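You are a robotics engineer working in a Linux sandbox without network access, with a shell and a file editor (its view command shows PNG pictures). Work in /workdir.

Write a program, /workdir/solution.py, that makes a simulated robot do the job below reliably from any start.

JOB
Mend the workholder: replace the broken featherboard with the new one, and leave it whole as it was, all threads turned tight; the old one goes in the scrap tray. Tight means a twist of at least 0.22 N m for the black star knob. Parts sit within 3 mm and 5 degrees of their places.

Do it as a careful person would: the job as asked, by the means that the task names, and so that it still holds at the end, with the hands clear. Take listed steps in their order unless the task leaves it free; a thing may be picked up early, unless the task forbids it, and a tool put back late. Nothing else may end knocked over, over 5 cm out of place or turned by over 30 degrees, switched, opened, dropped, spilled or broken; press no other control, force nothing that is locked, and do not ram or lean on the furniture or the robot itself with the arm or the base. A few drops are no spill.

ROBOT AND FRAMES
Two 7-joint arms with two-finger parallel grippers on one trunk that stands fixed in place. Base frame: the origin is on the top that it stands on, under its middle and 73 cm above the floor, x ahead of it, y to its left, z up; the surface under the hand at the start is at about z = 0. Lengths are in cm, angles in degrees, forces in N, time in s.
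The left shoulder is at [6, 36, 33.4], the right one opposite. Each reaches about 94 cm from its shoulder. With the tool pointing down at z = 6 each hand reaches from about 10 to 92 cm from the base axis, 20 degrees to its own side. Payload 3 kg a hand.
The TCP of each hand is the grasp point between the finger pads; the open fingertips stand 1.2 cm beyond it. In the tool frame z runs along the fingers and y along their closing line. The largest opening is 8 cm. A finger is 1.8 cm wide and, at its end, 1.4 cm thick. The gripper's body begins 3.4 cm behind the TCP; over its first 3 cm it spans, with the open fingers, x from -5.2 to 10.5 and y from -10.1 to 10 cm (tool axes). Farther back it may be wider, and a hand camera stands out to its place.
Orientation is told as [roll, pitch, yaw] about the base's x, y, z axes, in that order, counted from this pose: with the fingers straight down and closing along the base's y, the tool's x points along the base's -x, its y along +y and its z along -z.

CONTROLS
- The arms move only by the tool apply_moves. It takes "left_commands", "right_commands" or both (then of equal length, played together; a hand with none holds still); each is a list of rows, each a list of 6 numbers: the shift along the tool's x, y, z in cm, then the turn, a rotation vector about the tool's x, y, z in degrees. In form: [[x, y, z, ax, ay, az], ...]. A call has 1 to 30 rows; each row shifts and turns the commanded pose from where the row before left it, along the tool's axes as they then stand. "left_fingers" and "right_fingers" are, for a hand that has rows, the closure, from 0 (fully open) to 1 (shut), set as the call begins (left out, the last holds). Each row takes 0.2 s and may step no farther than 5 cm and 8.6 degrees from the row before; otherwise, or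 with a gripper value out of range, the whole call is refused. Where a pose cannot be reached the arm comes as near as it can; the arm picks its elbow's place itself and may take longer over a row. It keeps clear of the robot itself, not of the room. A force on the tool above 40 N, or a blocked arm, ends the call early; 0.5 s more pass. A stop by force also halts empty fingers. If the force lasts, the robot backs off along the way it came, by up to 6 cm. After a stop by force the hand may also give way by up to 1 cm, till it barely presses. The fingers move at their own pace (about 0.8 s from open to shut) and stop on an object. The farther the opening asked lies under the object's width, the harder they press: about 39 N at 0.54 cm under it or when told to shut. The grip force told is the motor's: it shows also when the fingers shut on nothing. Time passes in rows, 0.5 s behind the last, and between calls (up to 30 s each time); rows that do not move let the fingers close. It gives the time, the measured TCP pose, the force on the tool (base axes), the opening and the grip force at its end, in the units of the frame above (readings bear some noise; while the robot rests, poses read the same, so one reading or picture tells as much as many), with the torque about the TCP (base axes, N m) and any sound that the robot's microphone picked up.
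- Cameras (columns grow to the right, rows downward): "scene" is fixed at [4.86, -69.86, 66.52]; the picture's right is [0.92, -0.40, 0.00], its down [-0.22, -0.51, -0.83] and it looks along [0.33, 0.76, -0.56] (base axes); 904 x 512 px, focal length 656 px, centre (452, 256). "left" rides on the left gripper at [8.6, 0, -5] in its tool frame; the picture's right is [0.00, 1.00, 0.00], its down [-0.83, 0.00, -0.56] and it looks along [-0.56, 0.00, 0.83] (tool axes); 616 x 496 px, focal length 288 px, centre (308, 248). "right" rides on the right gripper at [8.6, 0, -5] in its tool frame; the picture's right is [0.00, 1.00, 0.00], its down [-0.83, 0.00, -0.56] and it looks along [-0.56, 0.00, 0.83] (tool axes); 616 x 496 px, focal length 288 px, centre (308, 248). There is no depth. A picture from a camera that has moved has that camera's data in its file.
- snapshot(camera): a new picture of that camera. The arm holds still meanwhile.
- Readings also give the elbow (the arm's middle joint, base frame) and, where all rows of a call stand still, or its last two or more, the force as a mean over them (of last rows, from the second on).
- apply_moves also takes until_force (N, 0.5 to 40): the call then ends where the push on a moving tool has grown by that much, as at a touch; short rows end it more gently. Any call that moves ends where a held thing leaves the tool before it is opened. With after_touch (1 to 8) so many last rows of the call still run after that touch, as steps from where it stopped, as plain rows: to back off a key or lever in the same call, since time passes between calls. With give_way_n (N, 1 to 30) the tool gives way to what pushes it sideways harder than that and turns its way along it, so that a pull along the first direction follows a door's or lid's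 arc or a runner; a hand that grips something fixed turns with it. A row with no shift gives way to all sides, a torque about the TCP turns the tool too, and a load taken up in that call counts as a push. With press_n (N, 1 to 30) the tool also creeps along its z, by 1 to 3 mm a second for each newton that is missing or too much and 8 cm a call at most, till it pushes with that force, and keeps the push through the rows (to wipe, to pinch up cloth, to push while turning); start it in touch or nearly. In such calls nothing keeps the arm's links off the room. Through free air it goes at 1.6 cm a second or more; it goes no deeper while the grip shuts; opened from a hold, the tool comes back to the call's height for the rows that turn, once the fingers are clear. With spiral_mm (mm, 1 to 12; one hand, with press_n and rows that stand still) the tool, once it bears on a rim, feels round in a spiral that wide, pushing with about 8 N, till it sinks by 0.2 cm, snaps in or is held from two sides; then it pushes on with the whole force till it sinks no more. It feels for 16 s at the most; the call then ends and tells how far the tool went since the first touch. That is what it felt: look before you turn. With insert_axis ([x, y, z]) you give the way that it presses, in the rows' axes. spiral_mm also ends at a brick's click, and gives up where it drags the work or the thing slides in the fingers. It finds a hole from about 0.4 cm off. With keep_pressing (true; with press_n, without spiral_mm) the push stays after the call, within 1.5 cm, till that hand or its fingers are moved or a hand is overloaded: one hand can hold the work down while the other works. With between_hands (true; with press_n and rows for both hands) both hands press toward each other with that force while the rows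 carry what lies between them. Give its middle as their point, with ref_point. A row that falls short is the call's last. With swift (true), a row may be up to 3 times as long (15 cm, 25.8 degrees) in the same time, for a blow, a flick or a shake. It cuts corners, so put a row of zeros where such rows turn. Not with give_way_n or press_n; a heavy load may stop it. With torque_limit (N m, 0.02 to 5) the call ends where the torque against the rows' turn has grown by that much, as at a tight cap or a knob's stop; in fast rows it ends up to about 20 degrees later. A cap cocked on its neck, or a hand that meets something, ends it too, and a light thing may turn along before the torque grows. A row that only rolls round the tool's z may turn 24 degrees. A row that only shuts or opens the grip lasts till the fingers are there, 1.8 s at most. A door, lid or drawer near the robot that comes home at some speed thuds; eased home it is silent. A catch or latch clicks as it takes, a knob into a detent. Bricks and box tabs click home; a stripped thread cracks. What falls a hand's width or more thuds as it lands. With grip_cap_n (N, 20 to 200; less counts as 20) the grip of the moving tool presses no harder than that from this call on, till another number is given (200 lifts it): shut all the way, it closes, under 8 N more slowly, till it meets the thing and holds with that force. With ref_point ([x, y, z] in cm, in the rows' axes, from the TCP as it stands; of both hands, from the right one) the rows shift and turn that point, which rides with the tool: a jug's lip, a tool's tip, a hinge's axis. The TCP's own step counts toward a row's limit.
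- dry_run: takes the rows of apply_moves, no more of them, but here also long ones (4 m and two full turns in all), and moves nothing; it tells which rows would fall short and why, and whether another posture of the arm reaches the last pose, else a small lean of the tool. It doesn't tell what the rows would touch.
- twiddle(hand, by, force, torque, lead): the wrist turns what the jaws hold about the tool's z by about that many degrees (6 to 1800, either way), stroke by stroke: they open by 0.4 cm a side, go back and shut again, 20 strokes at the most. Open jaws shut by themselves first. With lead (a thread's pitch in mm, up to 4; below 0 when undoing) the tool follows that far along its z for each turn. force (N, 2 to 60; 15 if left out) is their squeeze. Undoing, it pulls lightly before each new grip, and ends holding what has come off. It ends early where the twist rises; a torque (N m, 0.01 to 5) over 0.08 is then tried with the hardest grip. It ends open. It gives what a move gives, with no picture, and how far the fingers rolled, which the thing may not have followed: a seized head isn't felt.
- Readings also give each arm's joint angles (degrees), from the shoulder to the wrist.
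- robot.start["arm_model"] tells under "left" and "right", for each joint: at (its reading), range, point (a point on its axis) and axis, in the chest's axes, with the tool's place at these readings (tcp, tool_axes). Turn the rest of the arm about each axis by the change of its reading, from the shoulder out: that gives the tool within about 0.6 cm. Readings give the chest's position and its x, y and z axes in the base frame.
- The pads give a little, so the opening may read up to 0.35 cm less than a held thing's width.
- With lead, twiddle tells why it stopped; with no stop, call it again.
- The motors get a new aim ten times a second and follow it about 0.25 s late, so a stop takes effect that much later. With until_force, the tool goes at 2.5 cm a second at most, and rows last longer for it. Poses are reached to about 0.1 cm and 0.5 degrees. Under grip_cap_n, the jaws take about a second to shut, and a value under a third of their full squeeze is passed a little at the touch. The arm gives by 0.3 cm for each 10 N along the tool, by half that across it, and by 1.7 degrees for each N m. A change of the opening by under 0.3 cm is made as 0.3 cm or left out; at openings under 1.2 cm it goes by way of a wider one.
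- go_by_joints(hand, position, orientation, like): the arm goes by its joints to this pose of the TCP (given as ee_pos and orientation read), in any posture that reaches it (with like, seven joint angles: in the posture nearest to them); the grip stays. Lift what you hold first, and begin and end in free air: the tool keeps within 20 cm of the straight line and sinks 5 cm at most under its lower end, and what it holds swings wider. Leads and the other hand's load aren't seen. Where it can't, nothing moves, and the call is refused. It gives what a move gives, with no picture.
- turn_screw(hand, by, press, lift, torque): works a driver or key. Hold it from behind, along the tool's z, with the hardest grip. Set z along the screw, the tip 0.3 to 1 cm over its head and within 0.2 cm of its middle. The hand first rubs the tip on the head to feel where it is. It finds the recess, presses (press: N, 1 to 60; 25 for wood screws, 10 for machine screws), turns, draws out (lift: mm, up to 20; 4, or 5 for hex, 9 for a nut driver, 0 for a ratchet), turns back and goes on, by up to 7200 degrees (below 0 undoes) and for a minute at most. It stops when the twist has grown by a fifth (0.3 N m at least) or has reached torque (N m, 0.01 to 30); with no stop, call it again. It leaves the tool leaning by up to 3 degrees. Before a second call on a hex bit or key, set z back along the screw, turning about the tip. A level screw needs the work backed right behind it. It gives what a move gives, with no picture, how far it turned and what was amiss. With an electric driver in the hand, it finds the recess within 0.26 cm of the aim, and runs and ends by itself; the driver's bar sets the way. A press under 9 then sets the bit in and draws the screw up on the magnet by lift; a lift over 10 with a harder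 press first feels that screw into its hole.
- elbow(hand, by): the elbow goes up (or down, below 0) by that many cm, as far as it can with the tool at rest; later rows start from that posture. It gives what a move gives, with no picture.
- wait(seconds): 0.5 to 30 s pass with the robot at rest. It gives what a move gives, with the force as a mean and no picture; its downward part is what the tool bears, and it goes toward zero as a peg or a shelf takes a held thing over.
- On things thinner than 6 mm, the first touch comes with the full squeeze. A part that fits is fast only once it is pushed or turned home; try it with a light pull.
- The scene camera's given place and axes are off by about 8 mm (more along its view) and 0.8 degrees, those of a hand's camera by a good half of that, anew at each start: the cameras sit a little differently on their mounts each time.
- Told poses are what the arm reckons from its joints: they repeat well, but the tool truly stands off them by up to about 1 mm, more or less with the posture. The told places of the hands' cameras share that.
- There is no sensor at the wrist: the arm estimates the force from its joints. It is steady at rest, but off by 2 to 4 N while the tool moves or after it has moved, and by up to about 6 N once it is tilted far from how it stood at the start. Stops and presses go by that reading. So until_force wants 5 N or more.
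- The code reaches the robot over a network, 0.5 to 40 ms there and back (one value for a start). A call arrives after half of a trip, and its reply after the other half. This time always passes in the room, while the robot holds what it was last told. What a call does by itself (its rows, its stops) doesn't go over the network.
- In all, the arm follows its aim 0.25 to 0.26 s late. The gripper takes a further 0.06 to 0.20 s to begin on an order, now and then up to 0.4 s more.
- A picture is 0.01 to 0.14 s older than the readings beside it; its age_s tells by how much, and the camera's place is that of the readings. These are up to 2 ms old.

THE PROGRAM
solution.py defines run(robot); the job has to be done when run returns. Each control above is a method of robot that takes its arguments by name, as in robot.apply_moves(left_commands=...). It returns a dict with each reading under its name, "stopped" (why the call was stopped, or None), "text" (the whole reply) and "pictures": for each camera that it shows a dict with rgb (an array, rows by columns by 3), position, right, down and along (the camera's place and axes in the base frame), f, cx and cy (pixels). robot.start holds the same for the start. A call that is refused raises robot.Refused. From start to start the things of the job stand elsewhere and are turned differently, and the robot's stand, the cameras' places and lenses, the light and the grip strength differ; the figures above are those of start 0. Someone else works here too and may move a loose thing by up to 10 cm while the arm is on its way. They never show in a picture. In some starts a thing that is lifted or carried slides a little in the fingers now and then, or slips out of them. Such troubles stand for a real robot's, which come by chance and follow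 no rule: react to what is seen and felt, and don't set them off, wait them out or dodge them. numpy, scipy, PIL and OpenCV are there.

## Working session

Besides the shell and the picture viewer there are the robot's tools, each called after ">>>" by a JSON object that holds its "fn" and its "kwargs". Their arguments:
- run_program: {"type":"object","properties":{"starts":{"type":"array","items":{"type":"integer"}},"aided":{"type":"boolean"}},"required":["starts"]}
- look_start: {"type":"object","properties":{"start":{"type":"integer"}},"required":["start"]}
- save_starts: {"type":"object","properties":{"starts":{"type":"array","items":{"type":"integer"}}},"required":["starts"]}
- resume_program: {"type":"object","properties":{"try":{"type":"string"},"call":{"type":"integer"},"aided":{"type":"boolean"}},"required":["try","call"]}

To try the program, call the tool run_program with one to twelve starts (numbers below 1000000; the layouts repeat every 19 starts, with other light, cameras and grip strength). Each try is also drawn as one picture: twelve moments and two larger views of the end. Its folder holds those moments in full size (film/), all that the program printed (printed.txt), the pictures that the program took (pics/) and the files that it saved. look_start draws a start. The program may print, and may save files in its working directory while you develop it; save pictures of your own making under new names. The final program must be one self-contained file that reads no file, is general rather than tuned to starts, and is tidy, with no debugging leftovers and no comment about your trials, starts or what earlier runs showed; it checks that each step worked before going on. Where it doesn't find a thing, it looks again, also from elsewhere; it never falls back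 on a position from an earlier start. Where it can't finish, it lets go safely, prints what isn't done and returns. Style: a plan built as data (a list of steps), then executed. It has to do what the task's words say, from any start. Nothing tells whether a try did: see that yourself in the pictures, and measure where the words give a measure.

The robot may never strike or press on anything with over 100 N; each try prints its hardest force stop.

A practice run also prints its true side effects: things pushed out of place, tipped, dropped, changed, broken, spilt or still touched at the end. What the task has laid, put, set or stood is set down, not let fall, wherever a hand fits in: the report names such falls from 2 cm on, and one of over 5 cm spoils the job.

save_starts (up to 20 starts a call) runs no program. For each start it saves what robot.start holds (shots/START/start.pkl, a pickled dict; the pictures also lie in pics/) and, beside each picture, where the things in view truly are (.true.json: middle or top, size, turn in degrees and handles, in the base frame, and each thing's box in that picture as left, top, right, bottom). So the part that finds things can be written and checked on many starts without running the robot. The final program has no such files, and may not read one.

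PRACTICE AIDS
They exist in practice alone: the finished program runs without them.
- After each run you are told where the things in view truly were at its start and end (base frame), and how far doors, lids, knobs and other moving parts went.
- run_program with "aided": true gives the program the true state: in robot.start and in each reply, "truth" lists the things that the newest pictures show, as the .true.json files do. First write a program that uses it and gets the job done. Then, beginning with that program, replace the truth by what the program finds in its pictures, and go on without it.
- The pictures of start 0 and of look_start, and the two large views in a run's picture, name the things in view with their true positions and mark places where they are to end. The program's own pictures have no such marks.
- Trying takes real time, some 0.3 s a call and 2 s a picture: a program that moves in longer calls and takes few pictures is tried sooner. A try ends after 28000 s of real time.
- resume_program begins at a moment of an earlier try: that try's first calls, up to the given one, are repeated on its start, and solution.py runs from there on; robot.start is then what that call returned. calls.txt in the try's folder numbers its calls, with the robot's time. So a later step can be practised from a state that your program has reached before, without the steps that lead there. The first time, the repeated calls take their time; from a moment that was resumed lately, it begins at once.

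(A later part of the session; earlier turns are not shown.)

```bash
cd /workdir; sed -n 1,330p dev/src/e_job.py
```

```text
# ---------------------------------------------------------------- doing the job

FOUND = 0.55         # the rating from which a thing counts as seen
AT_ITS_PLACE = 0.25  # how much the colour counts where a thing is expected
STROKE = 240.0       # the turn of one stroke on a knob
TIGHT = 0.5          # N m asked for at the wrist, well above the least that counts as tight
ATTEMPTS = 8


class Job:
    """The steps of the plan, and the moves that they are made of."""

    def __init__(self, robot):
        self.robot = robot
        self.arms = [Arm(robot, side) for side in ("left", "right")]
        self.scene = Scene(self.arms)
        self.setbacks = 0   # how often the present step has failed

    # ---- moving about

    def move(self, arm, goal):
        """Takes a hand up, across and down through free air."""
        start, end, joints = self.scene.crossing(arm, goal)
        if start[2, 3] > arm.aim[2, 3]:
            self.steer(arm, start, 3)
        stopped = arm.swing(end, joints)
        self.check_grip(arm)
        if stopped or arm.settle() > 1:
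            arm.balked.append(goal[:2, 3])
            raise Trouble(f"the {arm.side} hand did not arrive")
        if end[2, 3] > goal[2, 3]:
            self.steer(arm, goal, 3)

    def rest(self, arm):
        if length(step_between(arm.aim, arm.lookout())) > 3:
            self.move(arm, arm.lookout())

    def travel(self, arm, goal):
        """Moves a hand, with the other one out of the way."""
        for other in self.arms:
            if other is not arm:
                self.rest(other)
        if length(step_between(arm.aim, goal)) > 1.5:
            self.move(arm, goal)

    def steer(self, arm, goal, stride=2.0):
        """Goes straight to a pose where nothing is expected to be in the way, and corrects any miss."""
        for _ in range(2):
            stopped = arm.glide(goal, stride)
            self.check_grip(arm)
            if stopped:
                raise Trouble(f"the {arm.side} hand was stopped")
            if arm.settle() < SLOP:
                return

    def feel(self, arm, goal, stride, force):
        """Goes straight to a pose, ready to stop at a touch; tells whether there was one."""
        stopped = arm.glide(goal, stride, until_force=force)
        self.check_grip(arm)
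        return bool(stopped)

    def lift(self, arm):
        self.steer(arm, hovering(arm.aim), 1.2 if arm.part else 2.5)

    def check_grip(self, arm):
        """Notes a part that has left the fingers as lying right under them."""
        part = arm.part
        if part and ("left the tool" in (arm.reply["stopped"] or "") or arm.opening < arm.pinch - 0.8):
            frame = arm.tool @ arm.grasp
            frame = pose(*frame[:2, 3], 0, heading(frame[:, 0]))
            part.frame, part.dropped, arm.part = shifted(frame, z=-self.scene.fall(part, frame)), True, None
            raise Trouble(f"the {part.name} left the fingers")

    # ---- looking

    def view_of(self, arm, thing, wish):
        """A view of a thing from near the wished pose, or None if the arm can get none."""
        viewpoint = self.scene.viewpoint(arm, thing, wish)[1]
        if viewpoint is None:
            return None
        self.travel(arm, viewpoint)
        return arm.look(self.scene.blocks(thing))

    @staticmethod
    def over(arm, thing, height, turn=0.0):
        """The pose of a hand right over a thing, turned from the middle of its range."""
        return arm.tool_at(*arm.polar(thing.middle), height, MIDDLE_ROLL + turn)

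    def find_on_studs(self, views, part, height):
        """The part's best pose on its studs, and its rating; near the given height it is taken to be there."""
        seat, spin = self.scene.seat(part), span(30, 5) * (part.kind is KNOB)
        guesses = around(seat, [0], [0], np.arange(0, STUD_TOP - seat[2, 3] + 0.2, 0.2), [0], [0], np.unique(spin))
        tilt = 3 * (part.kind.size > 5)
        frame, score = search(views, part.kind, guesses, (0.12, 0.12, 0.12, 0, 0, spin.max() / 10),
                              (0.1, 0.1, 0.5, tilt, tilt, 1 + spin.max() / 10), AT_ITS_PLACE)
        if abs(frame[2, 3] - height) < 0.5:
            frame = pose(*seat[:2, 3], height, heading((frame if part.kind is KNOB else seat)[:, 0]))
        return frame, score * (apart(frame, seat) < 0.6)

    def sight(self, arm, thing, wish):
        """Looks at a thing from near the wished pose, and tells whether it is still where it was."""
        view, before = self.view_of(arm, thing, wish), thing.frame
        if view is None:
            raise Trouble(f"no view of the {thing.name}")
        if thing.on_studs:
            frame, score = self.find_on_studs([view], thing, before[2, 3])
        else:
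            spin = (span(30, 5) if thing.kind is KNOB else span(3, 1.5)) * (thing.kind is not WASHER)
            guesses = around(before, span(1.2, 0.3), span(1.2, 0.3), [0], [0], [0], np.unique(spin))
            swing = 5 * (thing.kind is not WASHER)
            frame, score = search([view], thing.kind, guesses, (0.2, 0.2, 0, 0, 0, swing / 2.5),
                                  (1, 1, 0, 0, 0, swing), AT_ITS_PLACE)
            moved, better = lying_about([view], thing.kind, before[:3, 3], 13, self.scene.twins(thing))
            if better > score + 0.07 and apart(moved, frame) > 0.5:
                frame, score = moved, better
        if score < FOUND:
            self.hunt(thing)
            return False
        self.scene.locate(thing, frame)
        return apart(frame, before) < 2 and abs(frame[2, 3] - before[2, 3]) < 0.3

    def look_round(self, part, radius):
        """Looks from three sides for a part that may lie anyhow; tells whether it was found."""
        def wishes(arm):
            return [self.over(arm, part, 24, turn) @ pose(5) for turn in (-100, 0, 100)]

        arm = min(self.arms, key=lambda arm: 5 * (not arm.calibrated) + self.scene.viewpoint(
            arm, part, wishes(arm)[1])[0])
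        self.attune(arm)
        part.on_studs = False
        views = [view for view in (self.view_of(arm, part, wish) for wish in wishes(arm)) if view]
        if not views:
            return False
        ground = Ground(self.scene.blocks(part), part.middle, radius + part.kind.size)
        frame, score = fallen(views, part.kind, ground, part.middle, radius, self.scene.twins(part))
        if apart(part.frame, self.scene.plate.frame) < radius + 10:
            threaded, as_good = self.find_on_studs(views, part, part.seat[2, 3])
            if as_good > max(score - 0.08, FOUND):
                frame, score, part.on_studs = threaded, as_good, True
        if score > FOUND:
            self.scene.locate(part, frame)
        return score > FOUND

    def hunt(self, thing):
        """Looks for a thing that is not at its place: round about first, then all over the table."""
        if not isinstance(thing, Part):
            self.survey([thing])
        elif not self.look_round(thing, 15):
            self.survey([thing], thing.kind.rests)
            if not self.look_round(thing, 6):
                raise Trouble(f"the {thing.name} is not found")

    def survey(self, things=None, rests=(np.eye(4),)):
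        """Finds things from high above, from more and more places."""
        scene = self.scene
        missing = list(things or (scene.plate, scene.leaflet, scene.tray, scene.parts["new featherboard"]))
        views = []
        for swing, roll, tilt in ((0, 0, 22), (35, 0, 22), (0, 70, 5), (0, -70, 5), (0, 0, 0), (35, -70, 5)):
            for arm in [self.holder] if self.holder else self.arms:
                self.travel(arm, arm.lookout(swing, roll, tilt))
                views.append(arm.look())
            for thing in list(missing):
                for view in views:
                    view.veil(view.own + scene.blocks(thing))
                found = [lying_about([view], thing.kind, np.array([40.0, 0, 0]), 85, scene.twins(thing), rests)
                         for view in views[-2:]]
                frames = np.array([frame for frame, _ in found])
                scores = rating(views, thing.kind, frames, 0.8) * [score > FOUND for _, score in found]
                if scores.max() > 0.65:
                    scene.locate(thing, frames[scores.argmax()])
                    missing.remove(thing)
                elif thing is scene.plate:
                    break
            if not missing:
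                return
        if missing != [scene.leaflet]:
            raise Trouble(f"the {missing[0].name} is nowhere to be seen")

    def calibrate(self, arm, thing):
        """Measures how the camera sits on the hand, and with that the thing, from views all round it."""
        whole = thing is self.scene.plate and self.scene.in_place(self.scene.parts["orange featherboard"])
        kind = ASSEMBLY if whole else thing.kind
        views, alone = [], []
        for turn, aside in ((90, 7), (90, -7), (0, 0), (-90, -7), (-90, 7)):
            view = self.view_of(arm, thing, self.over(arm, thing, 19, turn) @ pose(-2, aside))
            if view:
                guesses = around(thing.frame, span(2, 0.5), span(2, 0.5), span(1.8, 0.6), [0], [0], [0])
                frame, score = search([view], kind, guesses, (0.3, 0.3, 0.4, 0.6, 0.6, 1.5), (1, 1, 1, 1, 1, 2), 0)
                if score > FOUND:
                    views.append(view)
                    alone.append(frame)
        if len(views) < 4:
            raise Trouble(f"too few good views of the {thing.name}")
        frame = thing.frame @ twists(np.mean([step_between(thing.frame, one) for one in alone], 0) * (1, 1, 0, 0, 0, 1))
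        mount = twists(np.mean([step_between(view.camera, frame @ inverse(one) @ view.camera)
                                for view, one in zip(views, alone)], 0))
        for view in views:
            view.camera = view.camera @ mount
        for reaches in ((8, 6, 4, 3, 2), (2, 2, 2)):
            self.scene.locate(thing, frame)
            for view in views:
                view.veil(view.own + self.scene.blocks(thing))
            frame, correction = refine(views, kind.shape, frame, (1, 1, 0, 0, 0, 3), reaches,
                                       (0.6, 0.6, 1, 0.7, 0.7, 0.7))
            mount = mount @ correction
        if min(edge_match([view], kind, frame[None])[0] for view in views) < FOUND:
            raise Trouble(f"the views of the {thing.name} do not agree")
        self.scene.locate(thing, frame)
        arm.mount, arm.calibrated = arm.mount @ mount, True
        if thing is self.scene.plate:
            self.scene.measurer = arm

    def remeasure(self, arm, view):
        """Corrects the workholder's place by a view that shows enough of it."""
        plate = self.scene.plate
        if view and view.share_seen(PLATE, plate.frame) > 0.15:
            self.scene.locate(plate, refine([view], PLATE.shape, plate.frame, (0.2, 0.2, 0, 0, 0, 0.3), (5, 3, 2, 2))[0])
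            self.scene.measurer = arm

    def attune(self, arm, for_studs=False):
        """Makes an arm ready for fine work, by the workholder or else by a long part in its reach."""
        scene = self.scene
        if not arm.calibrated:
            things = [scene.plate] + [part for part in scene.parts.values()
                                      if not part.on_studs and part.kind.size > 5 and lean(part.frame) < LEVEL]
            thing = min(things, key=lambda thing: max(abs(arm.polar(thing.middle)[0] - 46), 22))
            if thing is not scene.plate:
                view = self.view_of(arm, thing, self.over(arm, thing, 30))
                frame, score = lying_about([view], thing.kind, thing.frame[:3, 3], 13) if view else (None, 0)
                if score > FOUND:
                    scene.locate(thing, frame)
            self.calibrate(arm, thing)
        if for_studs and arm is not scene.measurer:
            self.remeasure(arm, self.view_of(arm, scene.plate, self.over(arm, scene.plate, 17)))

    def look_in_hand(self, arm):
        """Measures how the held part sits in the fingers, and the workholder if that lies below."""
        view, kind = arm.look(with_part=False), arm.part.kind
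        camera, view.camera = view.camera, inverse(view.tool) @ view.camera
        best = (0.0, None)
        for slide, swing in ((1.25, 9 * (kind.size > 5)), (3.0, 45)):
            along = span(slide + 7 * (kind.size > 5), 0.25)
            guesses = around(arm.grasp, along, [0], np.arange(-0.5, slide, 0.25), [0], span(swing, 3), [0])
            tilt = min(swing, 1)
            grasp, score = search([view], kind, guesses, (0.15, 0.05, 0.15, 0.5 * tilt, 2 * tilt, 0.5),
                                  (0.5, 0.1, 0.5, tilt, 4 * tilt, 1), colour=0)
            best = (score, grasp) if score > best[0] + 0.08 else best
            if best[0] > 0.62:
                break
        if best[0] < 0.45:
            raise Trouble(f"the {arm.part.name} does not sit in the fingers as it should")
        arm.grasp, view.camera = best[1], camera
        if apart(view.tool, self.scene.plate.frame) < 8:
            self.remeasure(arm, view.veil(arm.in_the_way(view.tool) + self.scene.blocks(self.scene.plate)))

    # ---- taking and putting

    def approach(self, part, target):
        """Puts open fingers round a part, ready for the way to its target; gives the arm."""
        for _ in range(5):
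            hold, stopover = self.scene.route(part, target)
            if hold is None:
                raise Trouble(f"no way to take the {part.name} to the {target}")
            arm, arm.stopover = hold.arm, stopover
            self.attune(arm, part.on_studs or (target == "studs" and not stopover))
            if lean(part.frame) > LEVEL or self.sight(arm, part, hovering(part.frame @ inverse(hold.grasp))):
                break
        else:
            raise Trouble(f"the {part.name} is not where it was")
        tool = part.frame @ inverse(hold.grasp)
        if part.on_studs:
            tool[2, 3] = max(tool[2, 3], LOWEST_OVER_STUDS)
        points = part.kind.shape.points(inverse(tool) @ part.frame)
        near = tool @ pose(z=min(points[np.abs(points[:, 0]) < 1.5, 2].min() - 2.0, -0.5))
        arm.fingers(part.width(hold.grasp) + 1.7)
        self.travel(arm, hovering(near))
        self.steer(arm, near, 1.5)
        if self.feel(arm, tool, 0.4, 9) and np.linalg.norm((arm.tool - tool)[:3, 3]) > 0.35:
            raise Trouble(f"something is in the way of the {part.name}")
        return arm

    @staticmethod
    def grip(arm, part):
        width = part.width(inverse(arm.aim) @ part.frame)
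        arm.fingers(0)
        arm.pinch = arm.opening
        if abs(arm.pinch - width) > 0.6:
            raise Trouble(f"the fingers did not get the {part.name}")

    def take(self, part, target):
        """Picks a part up for the way to its target; gives the arm."""
        arm = self.approach(part, target)
        if part.on_studs and part.kind is KNOB:
            self.unscrew(arm, part)
        else:
            self.grip(arm, part)
        from_studs, part.on_studs, part.dropped = part.on_studs, False, False
        arm.part, arm.grasp = part, inverse(arm.tool) @ part.frame
        if from_studs and self.feel(arm, hovering(arm.aim), 0.5, 25):
            raise Trouble(f"the {part.name} does not come off the studs")
        if not from_studs:
            self.lift(arm)
        return arm

    def let_go(self, arm, gap=1.2):
        part, frame = arm.part, arm.tool @ arm.grasp
        if self.scene.fall(part, frame) > 3.5:
            raise Trouble(f"nothing bears the {part.name}")
        part.frame, arm.part = frame, None
        arm.fingers(arm.opening + gap)
        if lean(arm.aim) < 160:
            self.steer(arm, arm.aim @ pose(z=-9 * length(arm.aim[:2, 2])))
        self.lift(arm)

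    def bring_over(self, arm, target, places):
        """Carries the held part to above the best of the places, and looks how it is held; gives that place."""
        for measured in (False, True):
            place = self.scene.berth(arm, arm.part, arm.grasp, target, places)[1]
            if place is None:
                raise Trouble(f"the {arm.part.name} cannot go to the {target} as it is held")
            if not measured or np.linalg.norm(step_between(hovering(place @ inverse(arm.grasp)), arm.aim)) > 6:
                self.travel(arm, hovering(place @ inverse(arm.grasp)))
            if not measured:
                plate = self.scene.plate.frame
                self.look_in_hand(arm)
                drift = self.scene.plate.frame @ inverse(plate) if target == "studs" else np.eye(4)
                places = by_cost((cost + np.abs(frame - place).sum(), drift @ frame) for cost, frame in places)
        return place
```

```bash
cd /workdir; sed -n 330,620p dev/src/e_job.py; cat dev/t14.py; cat dev/harness.py
```

```text
        return place

    def set_down(self, arm, target, places):
        """Lowers the held part on to one of the places till it touches, and lets go."""
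        part = arm.part
        place = self.bring_over(arm, target, places)
        tool = place @ inverse(arm.grasp)
        self.steer(arm, hovering(tool))
        self.steer(arm, shifted(tool, z=3.5), 1.5)
        blocked = self.feel(arm, shifted(tool, z=0.8), 0.5, 9) and arm.tool[2, 3] > tool[2, 3] + 1.1
        if blocked or not self.feel(arm, shifted(tool, z=-1.0), 0.2, 6):
            self.scene.clutter.append(block(circle(3, *place[:2, 3], 8), 0, 9))
            raise Trouble(f"the {part.name} did not come to rest where it should")
        self.let_go(arm, 0.7 if target == "tray" else 1.2)
        part.frame = shifted(place, z=-self.scene.fall(part, place))
        if LEVEL < lean(place) < 180 - LEVEL:
            self.hunt(part)

    def unload(self, arm):
        """Feels the held part down on to a free place, however it sits in the fingers, and lets go."""
        part, frame = arm.part, arm.tool @ arm.grasp
        rest = shifted(frame, *-frame[:2, 3], -part.kind.shape.points(frame)[:, 2].min())
        place = self.scene.berth(arm, part, arm.grasp, "table", self.scene.places(part, "table", rest))[1]
        if place is not None and self.setbacks < ATTEMPTS - 2:
            self.travel(arm, hovering(place @ inverse(arm.grasp)))
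        for force in (7, 12):
            if self.scene.fall(part, arm.tool @ arm.grasp) > 0.4:
                self.feel(arm, shifted(arm.aim, z=-arm.aim[2, 3]), 0.3, force)
        self.let_go(arm)

    def slide_on(self, arm):
        """Lowers the held part over the studs; a knob only on to the stud's tip."""
        part = arm.part
        places = self.scene.places(part, "studs")
        if part.kind is KNOB:
            wound_back = MIDDLE_ROLL + arm.sense * 0.4 * STROKE
            places = by_cost((abs(arm.joints_for(frame @ inverse(arm.grasp))[6] - wound_back) / 10, frame)
                             for _, frame in places)
        place = self.bring_over(arm, "studs", places)
        seat = place @ inverse(arm.grasp)
        tip = shifted(seat, z=STUD_TOP - place[2, 3])
        self.steer(arm, hovering(tip))
        self.steer(arm, shifted(tip, z=0.9), 0.8)
        drift = 0.7 * (arm.aim - arm.tool)[:2, 3]
        self.feel(arm, shifted(tip, *drift, 0.4), 0.2, 8)
        self.feel(arm, shifted(arm.aim, z=-1.2), 0.15, 8)
        sunk = tip[2, 3] - arm.tool[2, 3]
        if (sunk < -0.05 or self.setbacks % 2) if part.kind is KNOB else sunk < 0.5:
            arm.press(8, spiral_mm=4)
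            self.check_grip(arm)
        if part.kind is KNOB:
            return
        if arm.tool[2, 3] > tip[2, 3] - 0.5:
            raise Trouble(f"the {part.name} did not go over the studs")
        depth = max(seat[2, 3] - 0.2, LOWEST_OVER_STUDS)
        if arm.tool[2, 3] > depth + 0.3:
            self.feel(arm, shifted(arm.aim, z=depth - arm.aim[2, 3]), 0.4, 14)
        if arm.tool[2, 3] > max(seat[2, 3] + 0.8, 5.1):
            arm.press(10, give_way_n=3)

    # ---- the knobs

    def wind(self, arm, knob, yaw, per_row=24.0, threaded=True, press=None, **options):
        """Turns the hand about the knob's stud, following its thread; gives why it stopped."""
        start, count = arm.aim, max(int(np.ceil(abs(yaw) / per_row - 1e-6)), 1)
        axis = self.scene.seat(knob)[:3, 3]
        lead = PITCH / 360 * threaded
        path = [turned(start, axis, turn, turn * lead) for turn in np.linspace(0, yaw, count + 1)[1:]]
        stopped = arm.press(press, path) if press else arm.follow(path, **options)
        if threaded:
            done = yaw if not stopped else yaw / 2 + wrapped(heading(arm.tool[:, 0]) - heading(start[:, 0]) - yaw / 2)
            knob.frame = turned(knob.frame, axis, done, done * lead)
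        return stopped

    @staticmethod
    def turn_left(arm, way):
        """The yaw that is left to the end of a stroke, anticlockwise (way 1) or clockwise (way -1)."""
        return arm.sense * (MIDDLE_ROLL - arm.joints[6]) + way * STROKE / 2

    def regrip(self, arm, knob, way):
        """Lets go of a knob on its stud, turns back, and takes it again across its flats."""
        arm.fingers(5.2)
        arm.settle()
        yaw = heading(-arm.aim[:, 0])
        yaw += wrapped(heading(knob.frame[:, 0]) - yaw, 60)
        back = -way * 60 * np.floor(-way * self.turn_left(arm, -way) / 60 + 0.4)
        centred, halfway, ready = (pose(*knob.frame[:3, 3], yaw + share * back) @ pose(z=knob.hold) @ DOWN
                                   for share in (0, 0.5, 1))
        path = line_to(arm.aim, centred, 1) + line_to(centred, halfway, 1, 24) + line_to(halfway, ready, 1, 24)
        if arm.follow(path) or (arm.settle() > SLOP and arm.glide(ready)):
            raise Trouble(f"the hand is not free round the {knob.name}")
        self.grip(arm, knob)
        across_points = arm.pinch > 4.05
        knob.frame = pose(*knob.frame[:3, 3], heading(arm.aim[:, 0]) + 30 * across_points)

    def on_thread(self, arm):
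        """Pulls lightly at the held knob, and tells whether the thread holds it."""
        start, height = arm.aim, arm.tool[2, 3]
        if self.feel(arm, shifted(start, z=0.7), 0.15, 8) and arm.tool[2, 3] < height + 0.3:
            arm.glide(start)
            return True
        return False

    def unscrew(self, arm, knob):
        for _ in range(16):
            self.regrip(arm, knob, 1)
            if self.wind(arm, knob, self.turn_left(arm, 1)):
                raise Trouble(f"the {knob.name} is stuck")
            if knob.frame[2, 3] > STUD_TOP - 0.45:
                grasp = inverse(arm.tool) @ knob.frame
                if not self.on_thread(arm):
                    knob.frame = arm.tool @ grasp
                    return
        raise Trouble(f"the {knob.name} does not come off")

    def start_thread(self, arm, knob):
        """Turns the held knob on the stud's tip, and makes sure that the thread has taken it."""
        self.wind(arm, knob, self.turn_left(arm, -1), 8, threaded=False, press=5)
        self.check_grip(arm)
        if not self.on_thread(arm):
            raise Trouble(f"the thread did not take the {knob.name}")
        knob.frame = pose(*self.scene.seat(knob)[:2, 3], STUD_TOP - 0.22, heading((arm.tool @ arm.grasp)[:, 0]))
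        arm.part, knob.on_studs = None, True

    def screw_down(self, arm, knob):
        """Runs a started knob down its stud till it bears on the washer."""
        for _ in range(16):
            self.regrip(arm, knob, -1)
            near = knob.frame[2, 3] < knob.seat[2, 3] + 0.3 or self.setbacks
            per_row, torque = (10, 0.35) if near else (24, 0.6)
            if "torque" in self.wind(arm, knob, self.turn_left(arm, -1), per_row, torque_limit=torque):
                return
            knob.frame[2, 3] = max(knob.frame[2, 3], knob.seat[2, 3])
        raise Trouble(f"the {knob.name} does not come to bear")

    def twist_tight(self, arm, knob):
        for _ in range(4):
            self.regrip(arm, knob, -1)
            stopped = arm.call("twiddle", by=480, force=30, lead=10 * PITCH, torque=TIGHT)
            if "rose to the torque" in stopped:
                arm.fingers(5.2)
                self.lift(arm)
                return
            knob.frame = pose(*knob.frame[:2, 3], max(arm.tool[2, 3] - knob.hold, knob.seat[2, 3]),
                              heading(arm.tool[:, 0]))
        raise Trouble(f"the {knob.name} does not get tight")

    # ---- the steps

    def measure_workholder(self):
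        scene = self.scene
        holds = [scene.holds(part, part.frame, True) for part in scene.parts.values() if part.on_studs]
        costs = [sum(min([hold.cost for hold in some if hold.arm is arm], default=NO_WAY) for some in holds)
                 for arm in self.arms]
        self.calibrate(self.arms[int(np.argmin(costs))], scene.plate)
        scene.reserve([part for part in scene.parts.values() if part.on_studs and part.kind is not OLD_BOARD])

    @property
    def holder(self):
        """The arm that holds a part, if any."""
        return next((arm for arm in self.arms if arm.part), None)

    def carry(self, part, target):
        """Gets a part into a hand that can take it to its target, by way of the table if need be; gives the arm."""
        for _ in range(6):
            arm = self.holder or self.take(part, target)
            if not arm.stopover:
                return arm
            self.set_down(arm, "table", arm.stopover)
        raise Trouble(f"the {part.name} does not get to the {target}")

    def to_lay_again(self, part):
        """Whether a part that fell into its place is still to be taken up and set down properly."""
        return part.dropped and self.setbacks < 3

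    def put_aside(self, part):
        for _ in range(6):
            if not self.holder and self.scene.lies_ready(part):
                return
            arm = self.holder or self.take(part, "table")
            self.set_down(arm, "table", arm.stopover or self.scene.places(part, "table"))
            if lean(part.frame) < LEVEL:
                return
        raise Trouble(f"the {part.name} does not get to lie flat")

    def scrap(self, part):
        scene, tray = self.scene, self.scene.tray
        if self.holder or not scene.in_tray(part) or self.to_lay_again(part):
            arm = self.carry(part, "tray")
            self.sight(arm, tray, pose(*tray.frame[:2, 3], 18, heading(tray.frame[:, 0])) @ DOWN)
            self.set_down(arm, "tray", scene.places(part, "tray"))
        arm = min(self.arms, key=lambda arm: 20 * (not arm.calibrated) + apart(arm.aim, part.frame))
        self.sight(arm, tray, self.over(arm, tray, 18))
        self.sight(arm, part, arm.aim)
        if not scene.in_tray(part):
            raise Trouble(f"the {part.name} is not in the tray")

    def fit(self, part):
        if not self.scene.in_place(part) or self.to_lay_again(part):
            arm = self.carry(part, "studs")
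            self.slide_on(arm)
            self.let_go(arm)
            part.frame, part.on_studs = self.scene.seat(part), True
            self.sight(arm, part, arm.aim)
        if not self.scene.in_place(part):
            raise Trouble(f"the {part.name} is not in its place")

    def screw_on(self, knob):
        if knob.on_studs:
            arm = self.approach(knob, "studs")
        else:
            arm = self.carry(knob, "studs")
            self.slide_on(arm)
            self.start_thread(arm, knob)
        self.screw_down(arm, knob)
        self.twist_tight(arm, knob)
        knob.frame = self.scene.seat(knob)
        self.sight(arm, knob, arm.aim)
        if not self.scene.in_place(knob):
            raise Trouble(f"the {knob.name} is not in its place")

    def empty_hands(self):
        if self.holder:
            self.unload(self.holder)

    def withdraw(self):
        for arm in self.arms:
            self.rest(arm)

    def recover(self, part=None):
        """Brings the hands up into free air, and finds out what has become of the part."""
        for arm in self.arms:
            if arm.aim[2, 3] > HOVER - 0.5:
                continue
            if not arm.part:
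                arm.fingers(arm.opening + 1.2)
                self.lift(arm)
            elif self.feel(arm, hovering(arm.aim), 0.4, 25):
                self.let_go(arm)
        if part and self.setbacks % 2 == 0:
            self.empty_hands()
        if part and not self.holder:
            self.hunt(part)

    def attempt(self, action, *names):
        """Does a step, trying again after trouble; gives the last trouble if it never worked."""
        parts = [self.scene.parts[name] for name in names]
        for self.setbacks in range(ATTEMPTS):
            try:
                if self.setbacks:
                    self.recover(*parts)
                getattr(self, action)(*parts)
                return None
            except (Trouble, ValueError, self.robot.Refused) as error:
                trouble = error
        return trouble


PLAN = [
    ("survey",),
    ("measure_workholder",),
    ("put_aside", "rear knob"),
    ("put_aside", "front knob"),
    ("put_aside", "rear washer"),
    ("put_aside", "front washer"),
    ("put_aside", "orange featherboard"),
    ("put_aside", "spacer"),
    ("scrap", "broken featherboard"),
    ("fit", "new featherboard"),
    ("fit", "spacer"),
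    ("fit", "orange featherboard"),
    ("fit", "front washer"),
    ("fit", "rear washer"),
    ("screw_on", "front knob"),
    ("screw_on", "rear knob"),
    ("withdraw",),
]


def run(robot):
    job = Job(robot)
    for number, step in enumerate(PLAN):
        trouble = job.attempt(*step)
        if trouble:
            job.attempt("empty_hands")
            job.attempt("withdraw")
            print(f"Stopped: {trouble}. Not done:", "; ".join(" ".join(rest) for rest in PLAN[number:]))
            return
    print("The workholder is mended.")
exec(open('/workdir/dev/plansim.py').read().split("if __name__")[0])
rng=np.random.default_rng(int(sys.argv[1]))
def parked(n):
    j=setup(n); sc=j.scene
    for a in j.arms: a.calibrated=True
    for nm in ("rear knob","front knob","rear washer","front washer","orange featherboard","spacer"):
        p=sc.parts[nm]; p.on_studs=False; p.frame=sc.places(p,'table')[0][1]
    return j
for n in map(int,sys.argv[2:]):
  for nm,roll in (("orange featherboard",180),("orange featherboard",90),("rear knob",180),("rear knob",90),("rear knob",60),("spacer",90),("rear washer",90)):
    j=parked(n); sc=j.scene; p=sc.parts[nm]; rest=p.kind.rests[p.kind.rolls.index(roll)]
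    pl=sc.places(p,'table',rest); p.frame=pl[rng.integers(min(len(pl),1500))][1]
    t=time.process_time(); h,st=sc.route(p,'studs')
    if h is None: print(n,nm[:8],roll,'NONE',p.frame[:2,3]); continue
    c,place=sc.berth(h.arm,p,h.grasp,'table',st)
    print(n,nm[:8],roll,h.arm.side[0],'cost %.0f+%.0f pick %.0f rel %.0f z %.1f left %.0f cpu %.0f'%(h.cost,c,180-lean(p.frame@inverse(h.grasp)),180-lean(place@inverse(h.grasp)),(place@inverse(h.grasp))[2,3],lean(place),time.process_time()-t),inverse(h.grasp)[:3,3],flush=True)


# ======== development harness (never in the final file)
import pickle as _pk, time as _tm, traceback as _tb
_log = open("log.txt", "w")
_n = [0, 0]
def _say(*a): print(*a, file=_log, flush=True)
def _r(x, d=2): return np.round(np.asarray(x, float), d).tolist()
def _fr(F): return None if F is None else (_r(F[:3, 3]), round(float(heading(F[:, 0])), 1), round(float(lean(F)), 1))
class _Proxy:
    def __init__(s, robot): s._r = robot; s.start = robot.start; s.Refused = robot.Refused; s.last = robot.start; s.truth = {}
    def __getattr__(s, name):
        def f(**kw):
            try: r = getattr(s._r, name)(**kw)
            except s.Refused as e: _say("!! REFUSED", name, e); raise
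            _n[0] += 1
            if name == "snapshot":
                h = kw["camera"]; p = dict(r["pictures"][h]); p["rgb"] = cv2.imencode(".png", p["rgb"])[1]
                d = {k: v for k, v in s.last.items() if k not in ("pictures", "arm_model")}; d["truth"] = r.get("truth", [])
                j = _JOB[0]; arm = next((a for a in j.arms if a.side == h), None)
                _pk.dump({"pic": p, "read": d, "hand": h, "mount": arm and arm.mount, "lens": arm and arm.lens, "held": arm and arm.part and (arm.part.name, arm.grasp),
                          "frames": {t.name: (t.frame, t.on_studs) for t in [j.scene.plate, j.scene.tray, j.scene.leaflet, *j.scene.parts.values()]}}, open("s%03d.pkl" % _n[1], "wb"))
                _say(f"    #{_n[0]} snap s{_n[1]:03d}"); _n[1] += 1
                for o in r.get("truth", []):
                    if "centre" in o:
                        key = (o["name"], *o["centre"], o["yaw"], o["tilt"])
                        if key not in s.truth: s.truth[key] = 1; _say("      T", *key)
                return r
            h = kw.get("hand") or ("left" if "left_commands" in kw else "right")
            if h + "_ee_pos" in r:
                s.last = r
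                o = {k.replace(h + "_", ""): (len(v) if "commands" in k else _r(v, 0 if k == "like" else 2)) for k, v in kw.items() if k not in ("hand", "insert_axis", "orientation")}
                _say(f"    #{_n[0]} {name[:7]} {h[0]} {o} t{r['clock']}", r[h + "_ee_pos"], r[h + "_orientation"], "F", r[h + "_wrist_force"], "Mz", r[h + "_moment"][2], "w", r[h + "_grip_width"], "q", _r(r[h + "_joint angles"], 0), ("STOP " + r["stopped"][:200]) if r["stopped"] else "")
                x = [l for l in r["text"].split("\n") if not l.startswith(("left_", "right_", "chest", "clock", "left joints", "right joints", "truth")) and l != r["stopped"] and l.strip() and l not in s.truth]
                for l in x:
                    if l.startswith("stops so"): s.truth[l] = 1
                if x: _say("      X", [l[:200] for l in x[:5]])
            return r
        return f
_JOB = [None]
def _trace(cls, name, show=lambda s, a, r: ""):
    orig = getattr(cls, name)
    def f(s, *a, **k):
        lab = name + " " + " ".join(x.name if isinstance(x, Thing) else x.side if isinstance(x, Arm) else x if isinstance(x, str) else "" for x in a)
        t = _tm.process_time()
        if name == "attempt": _JOB[0] = s; _say("==", lab, "call", _n[0])
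        try: r = orig(s, *a, **k)
        except (Trouble, ValueError) as e:
            if not getattr(e, "told", 0): e.told = 1; _say("!! TROUBLE in", lab, ":", e if isinstance(e, Trouble) else _tb.format_exc())
            raise
        if name != "attempt" and show: _say("  >", lab, show(s, a, r), "cpu %.1f" % (_tm.process_time() - t))
        return r
    setattr(cls, name, f)
_search = search
def search(views, kind, *a, **k):
    r = _search(views, kind, *a, **k); _say("      search", _fr(r[0]), round(r[1], 2)); return r
_trace(Job, "attempt")
_trace(Job, "survey", lambda s, a, r: [(t.name, _fr(t.frame)) for t in (s.scene.plate, s.scene.leaflet, s.scene.tray, s.scene.parts["new featherboard"])])
_trace(Job, "calibrate", lambda s, a, r: (_fr(a[1].frame), _r(step_between(np.eye(4), a[0].mount))))
_trace(Job, "sight", lambda s, a, r: (bool(r), _fr(a[1].frame)))
_trace(Job, "hunt", lambda s, a, r: _fr(a[0].frame))
_trace(Job, "look_in_hand", lambda s, a, r: (_r(a[0].grasp[:3, 3]), _r(step_between(DOWN, a[0].grasp)[3:], 1), round(float(lean(DOWN @ a[0].grasp)), 1)))
_trace(Scene, "route", lambda s, a, r: (r[0] and (r[0].arm.side, round(float(r[0].cost), 1), _fr(inverse(r[0].grasp) @ DOWN)), r[1] and _fr(r[1][0][1])))
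_trace(Job, "remeasure", lambda s, a, r: _fr(s.scene.plate.frame))
_trace(Job, "look_round", lambda s, a, r: (r, a[0].on_studs, _fr(a[0].frame)))
for _m in ("take", "set_down", "slide_on", "unscrew", "start_thread", "screw_down", "twist_tight", "put_aside", "scrap", "fit", "screw_on", "measure_workholder", "recover", "withdraw", "empty_hands", "unload"):
    _trace(Job, _m, None)
_run = run
def run(robot):
    try: _run(_Proxy(robot))
    except Exception:
        _say(_tb.format_exc()); print(_tb.format_exc()[-600:])
    _say("END")
```

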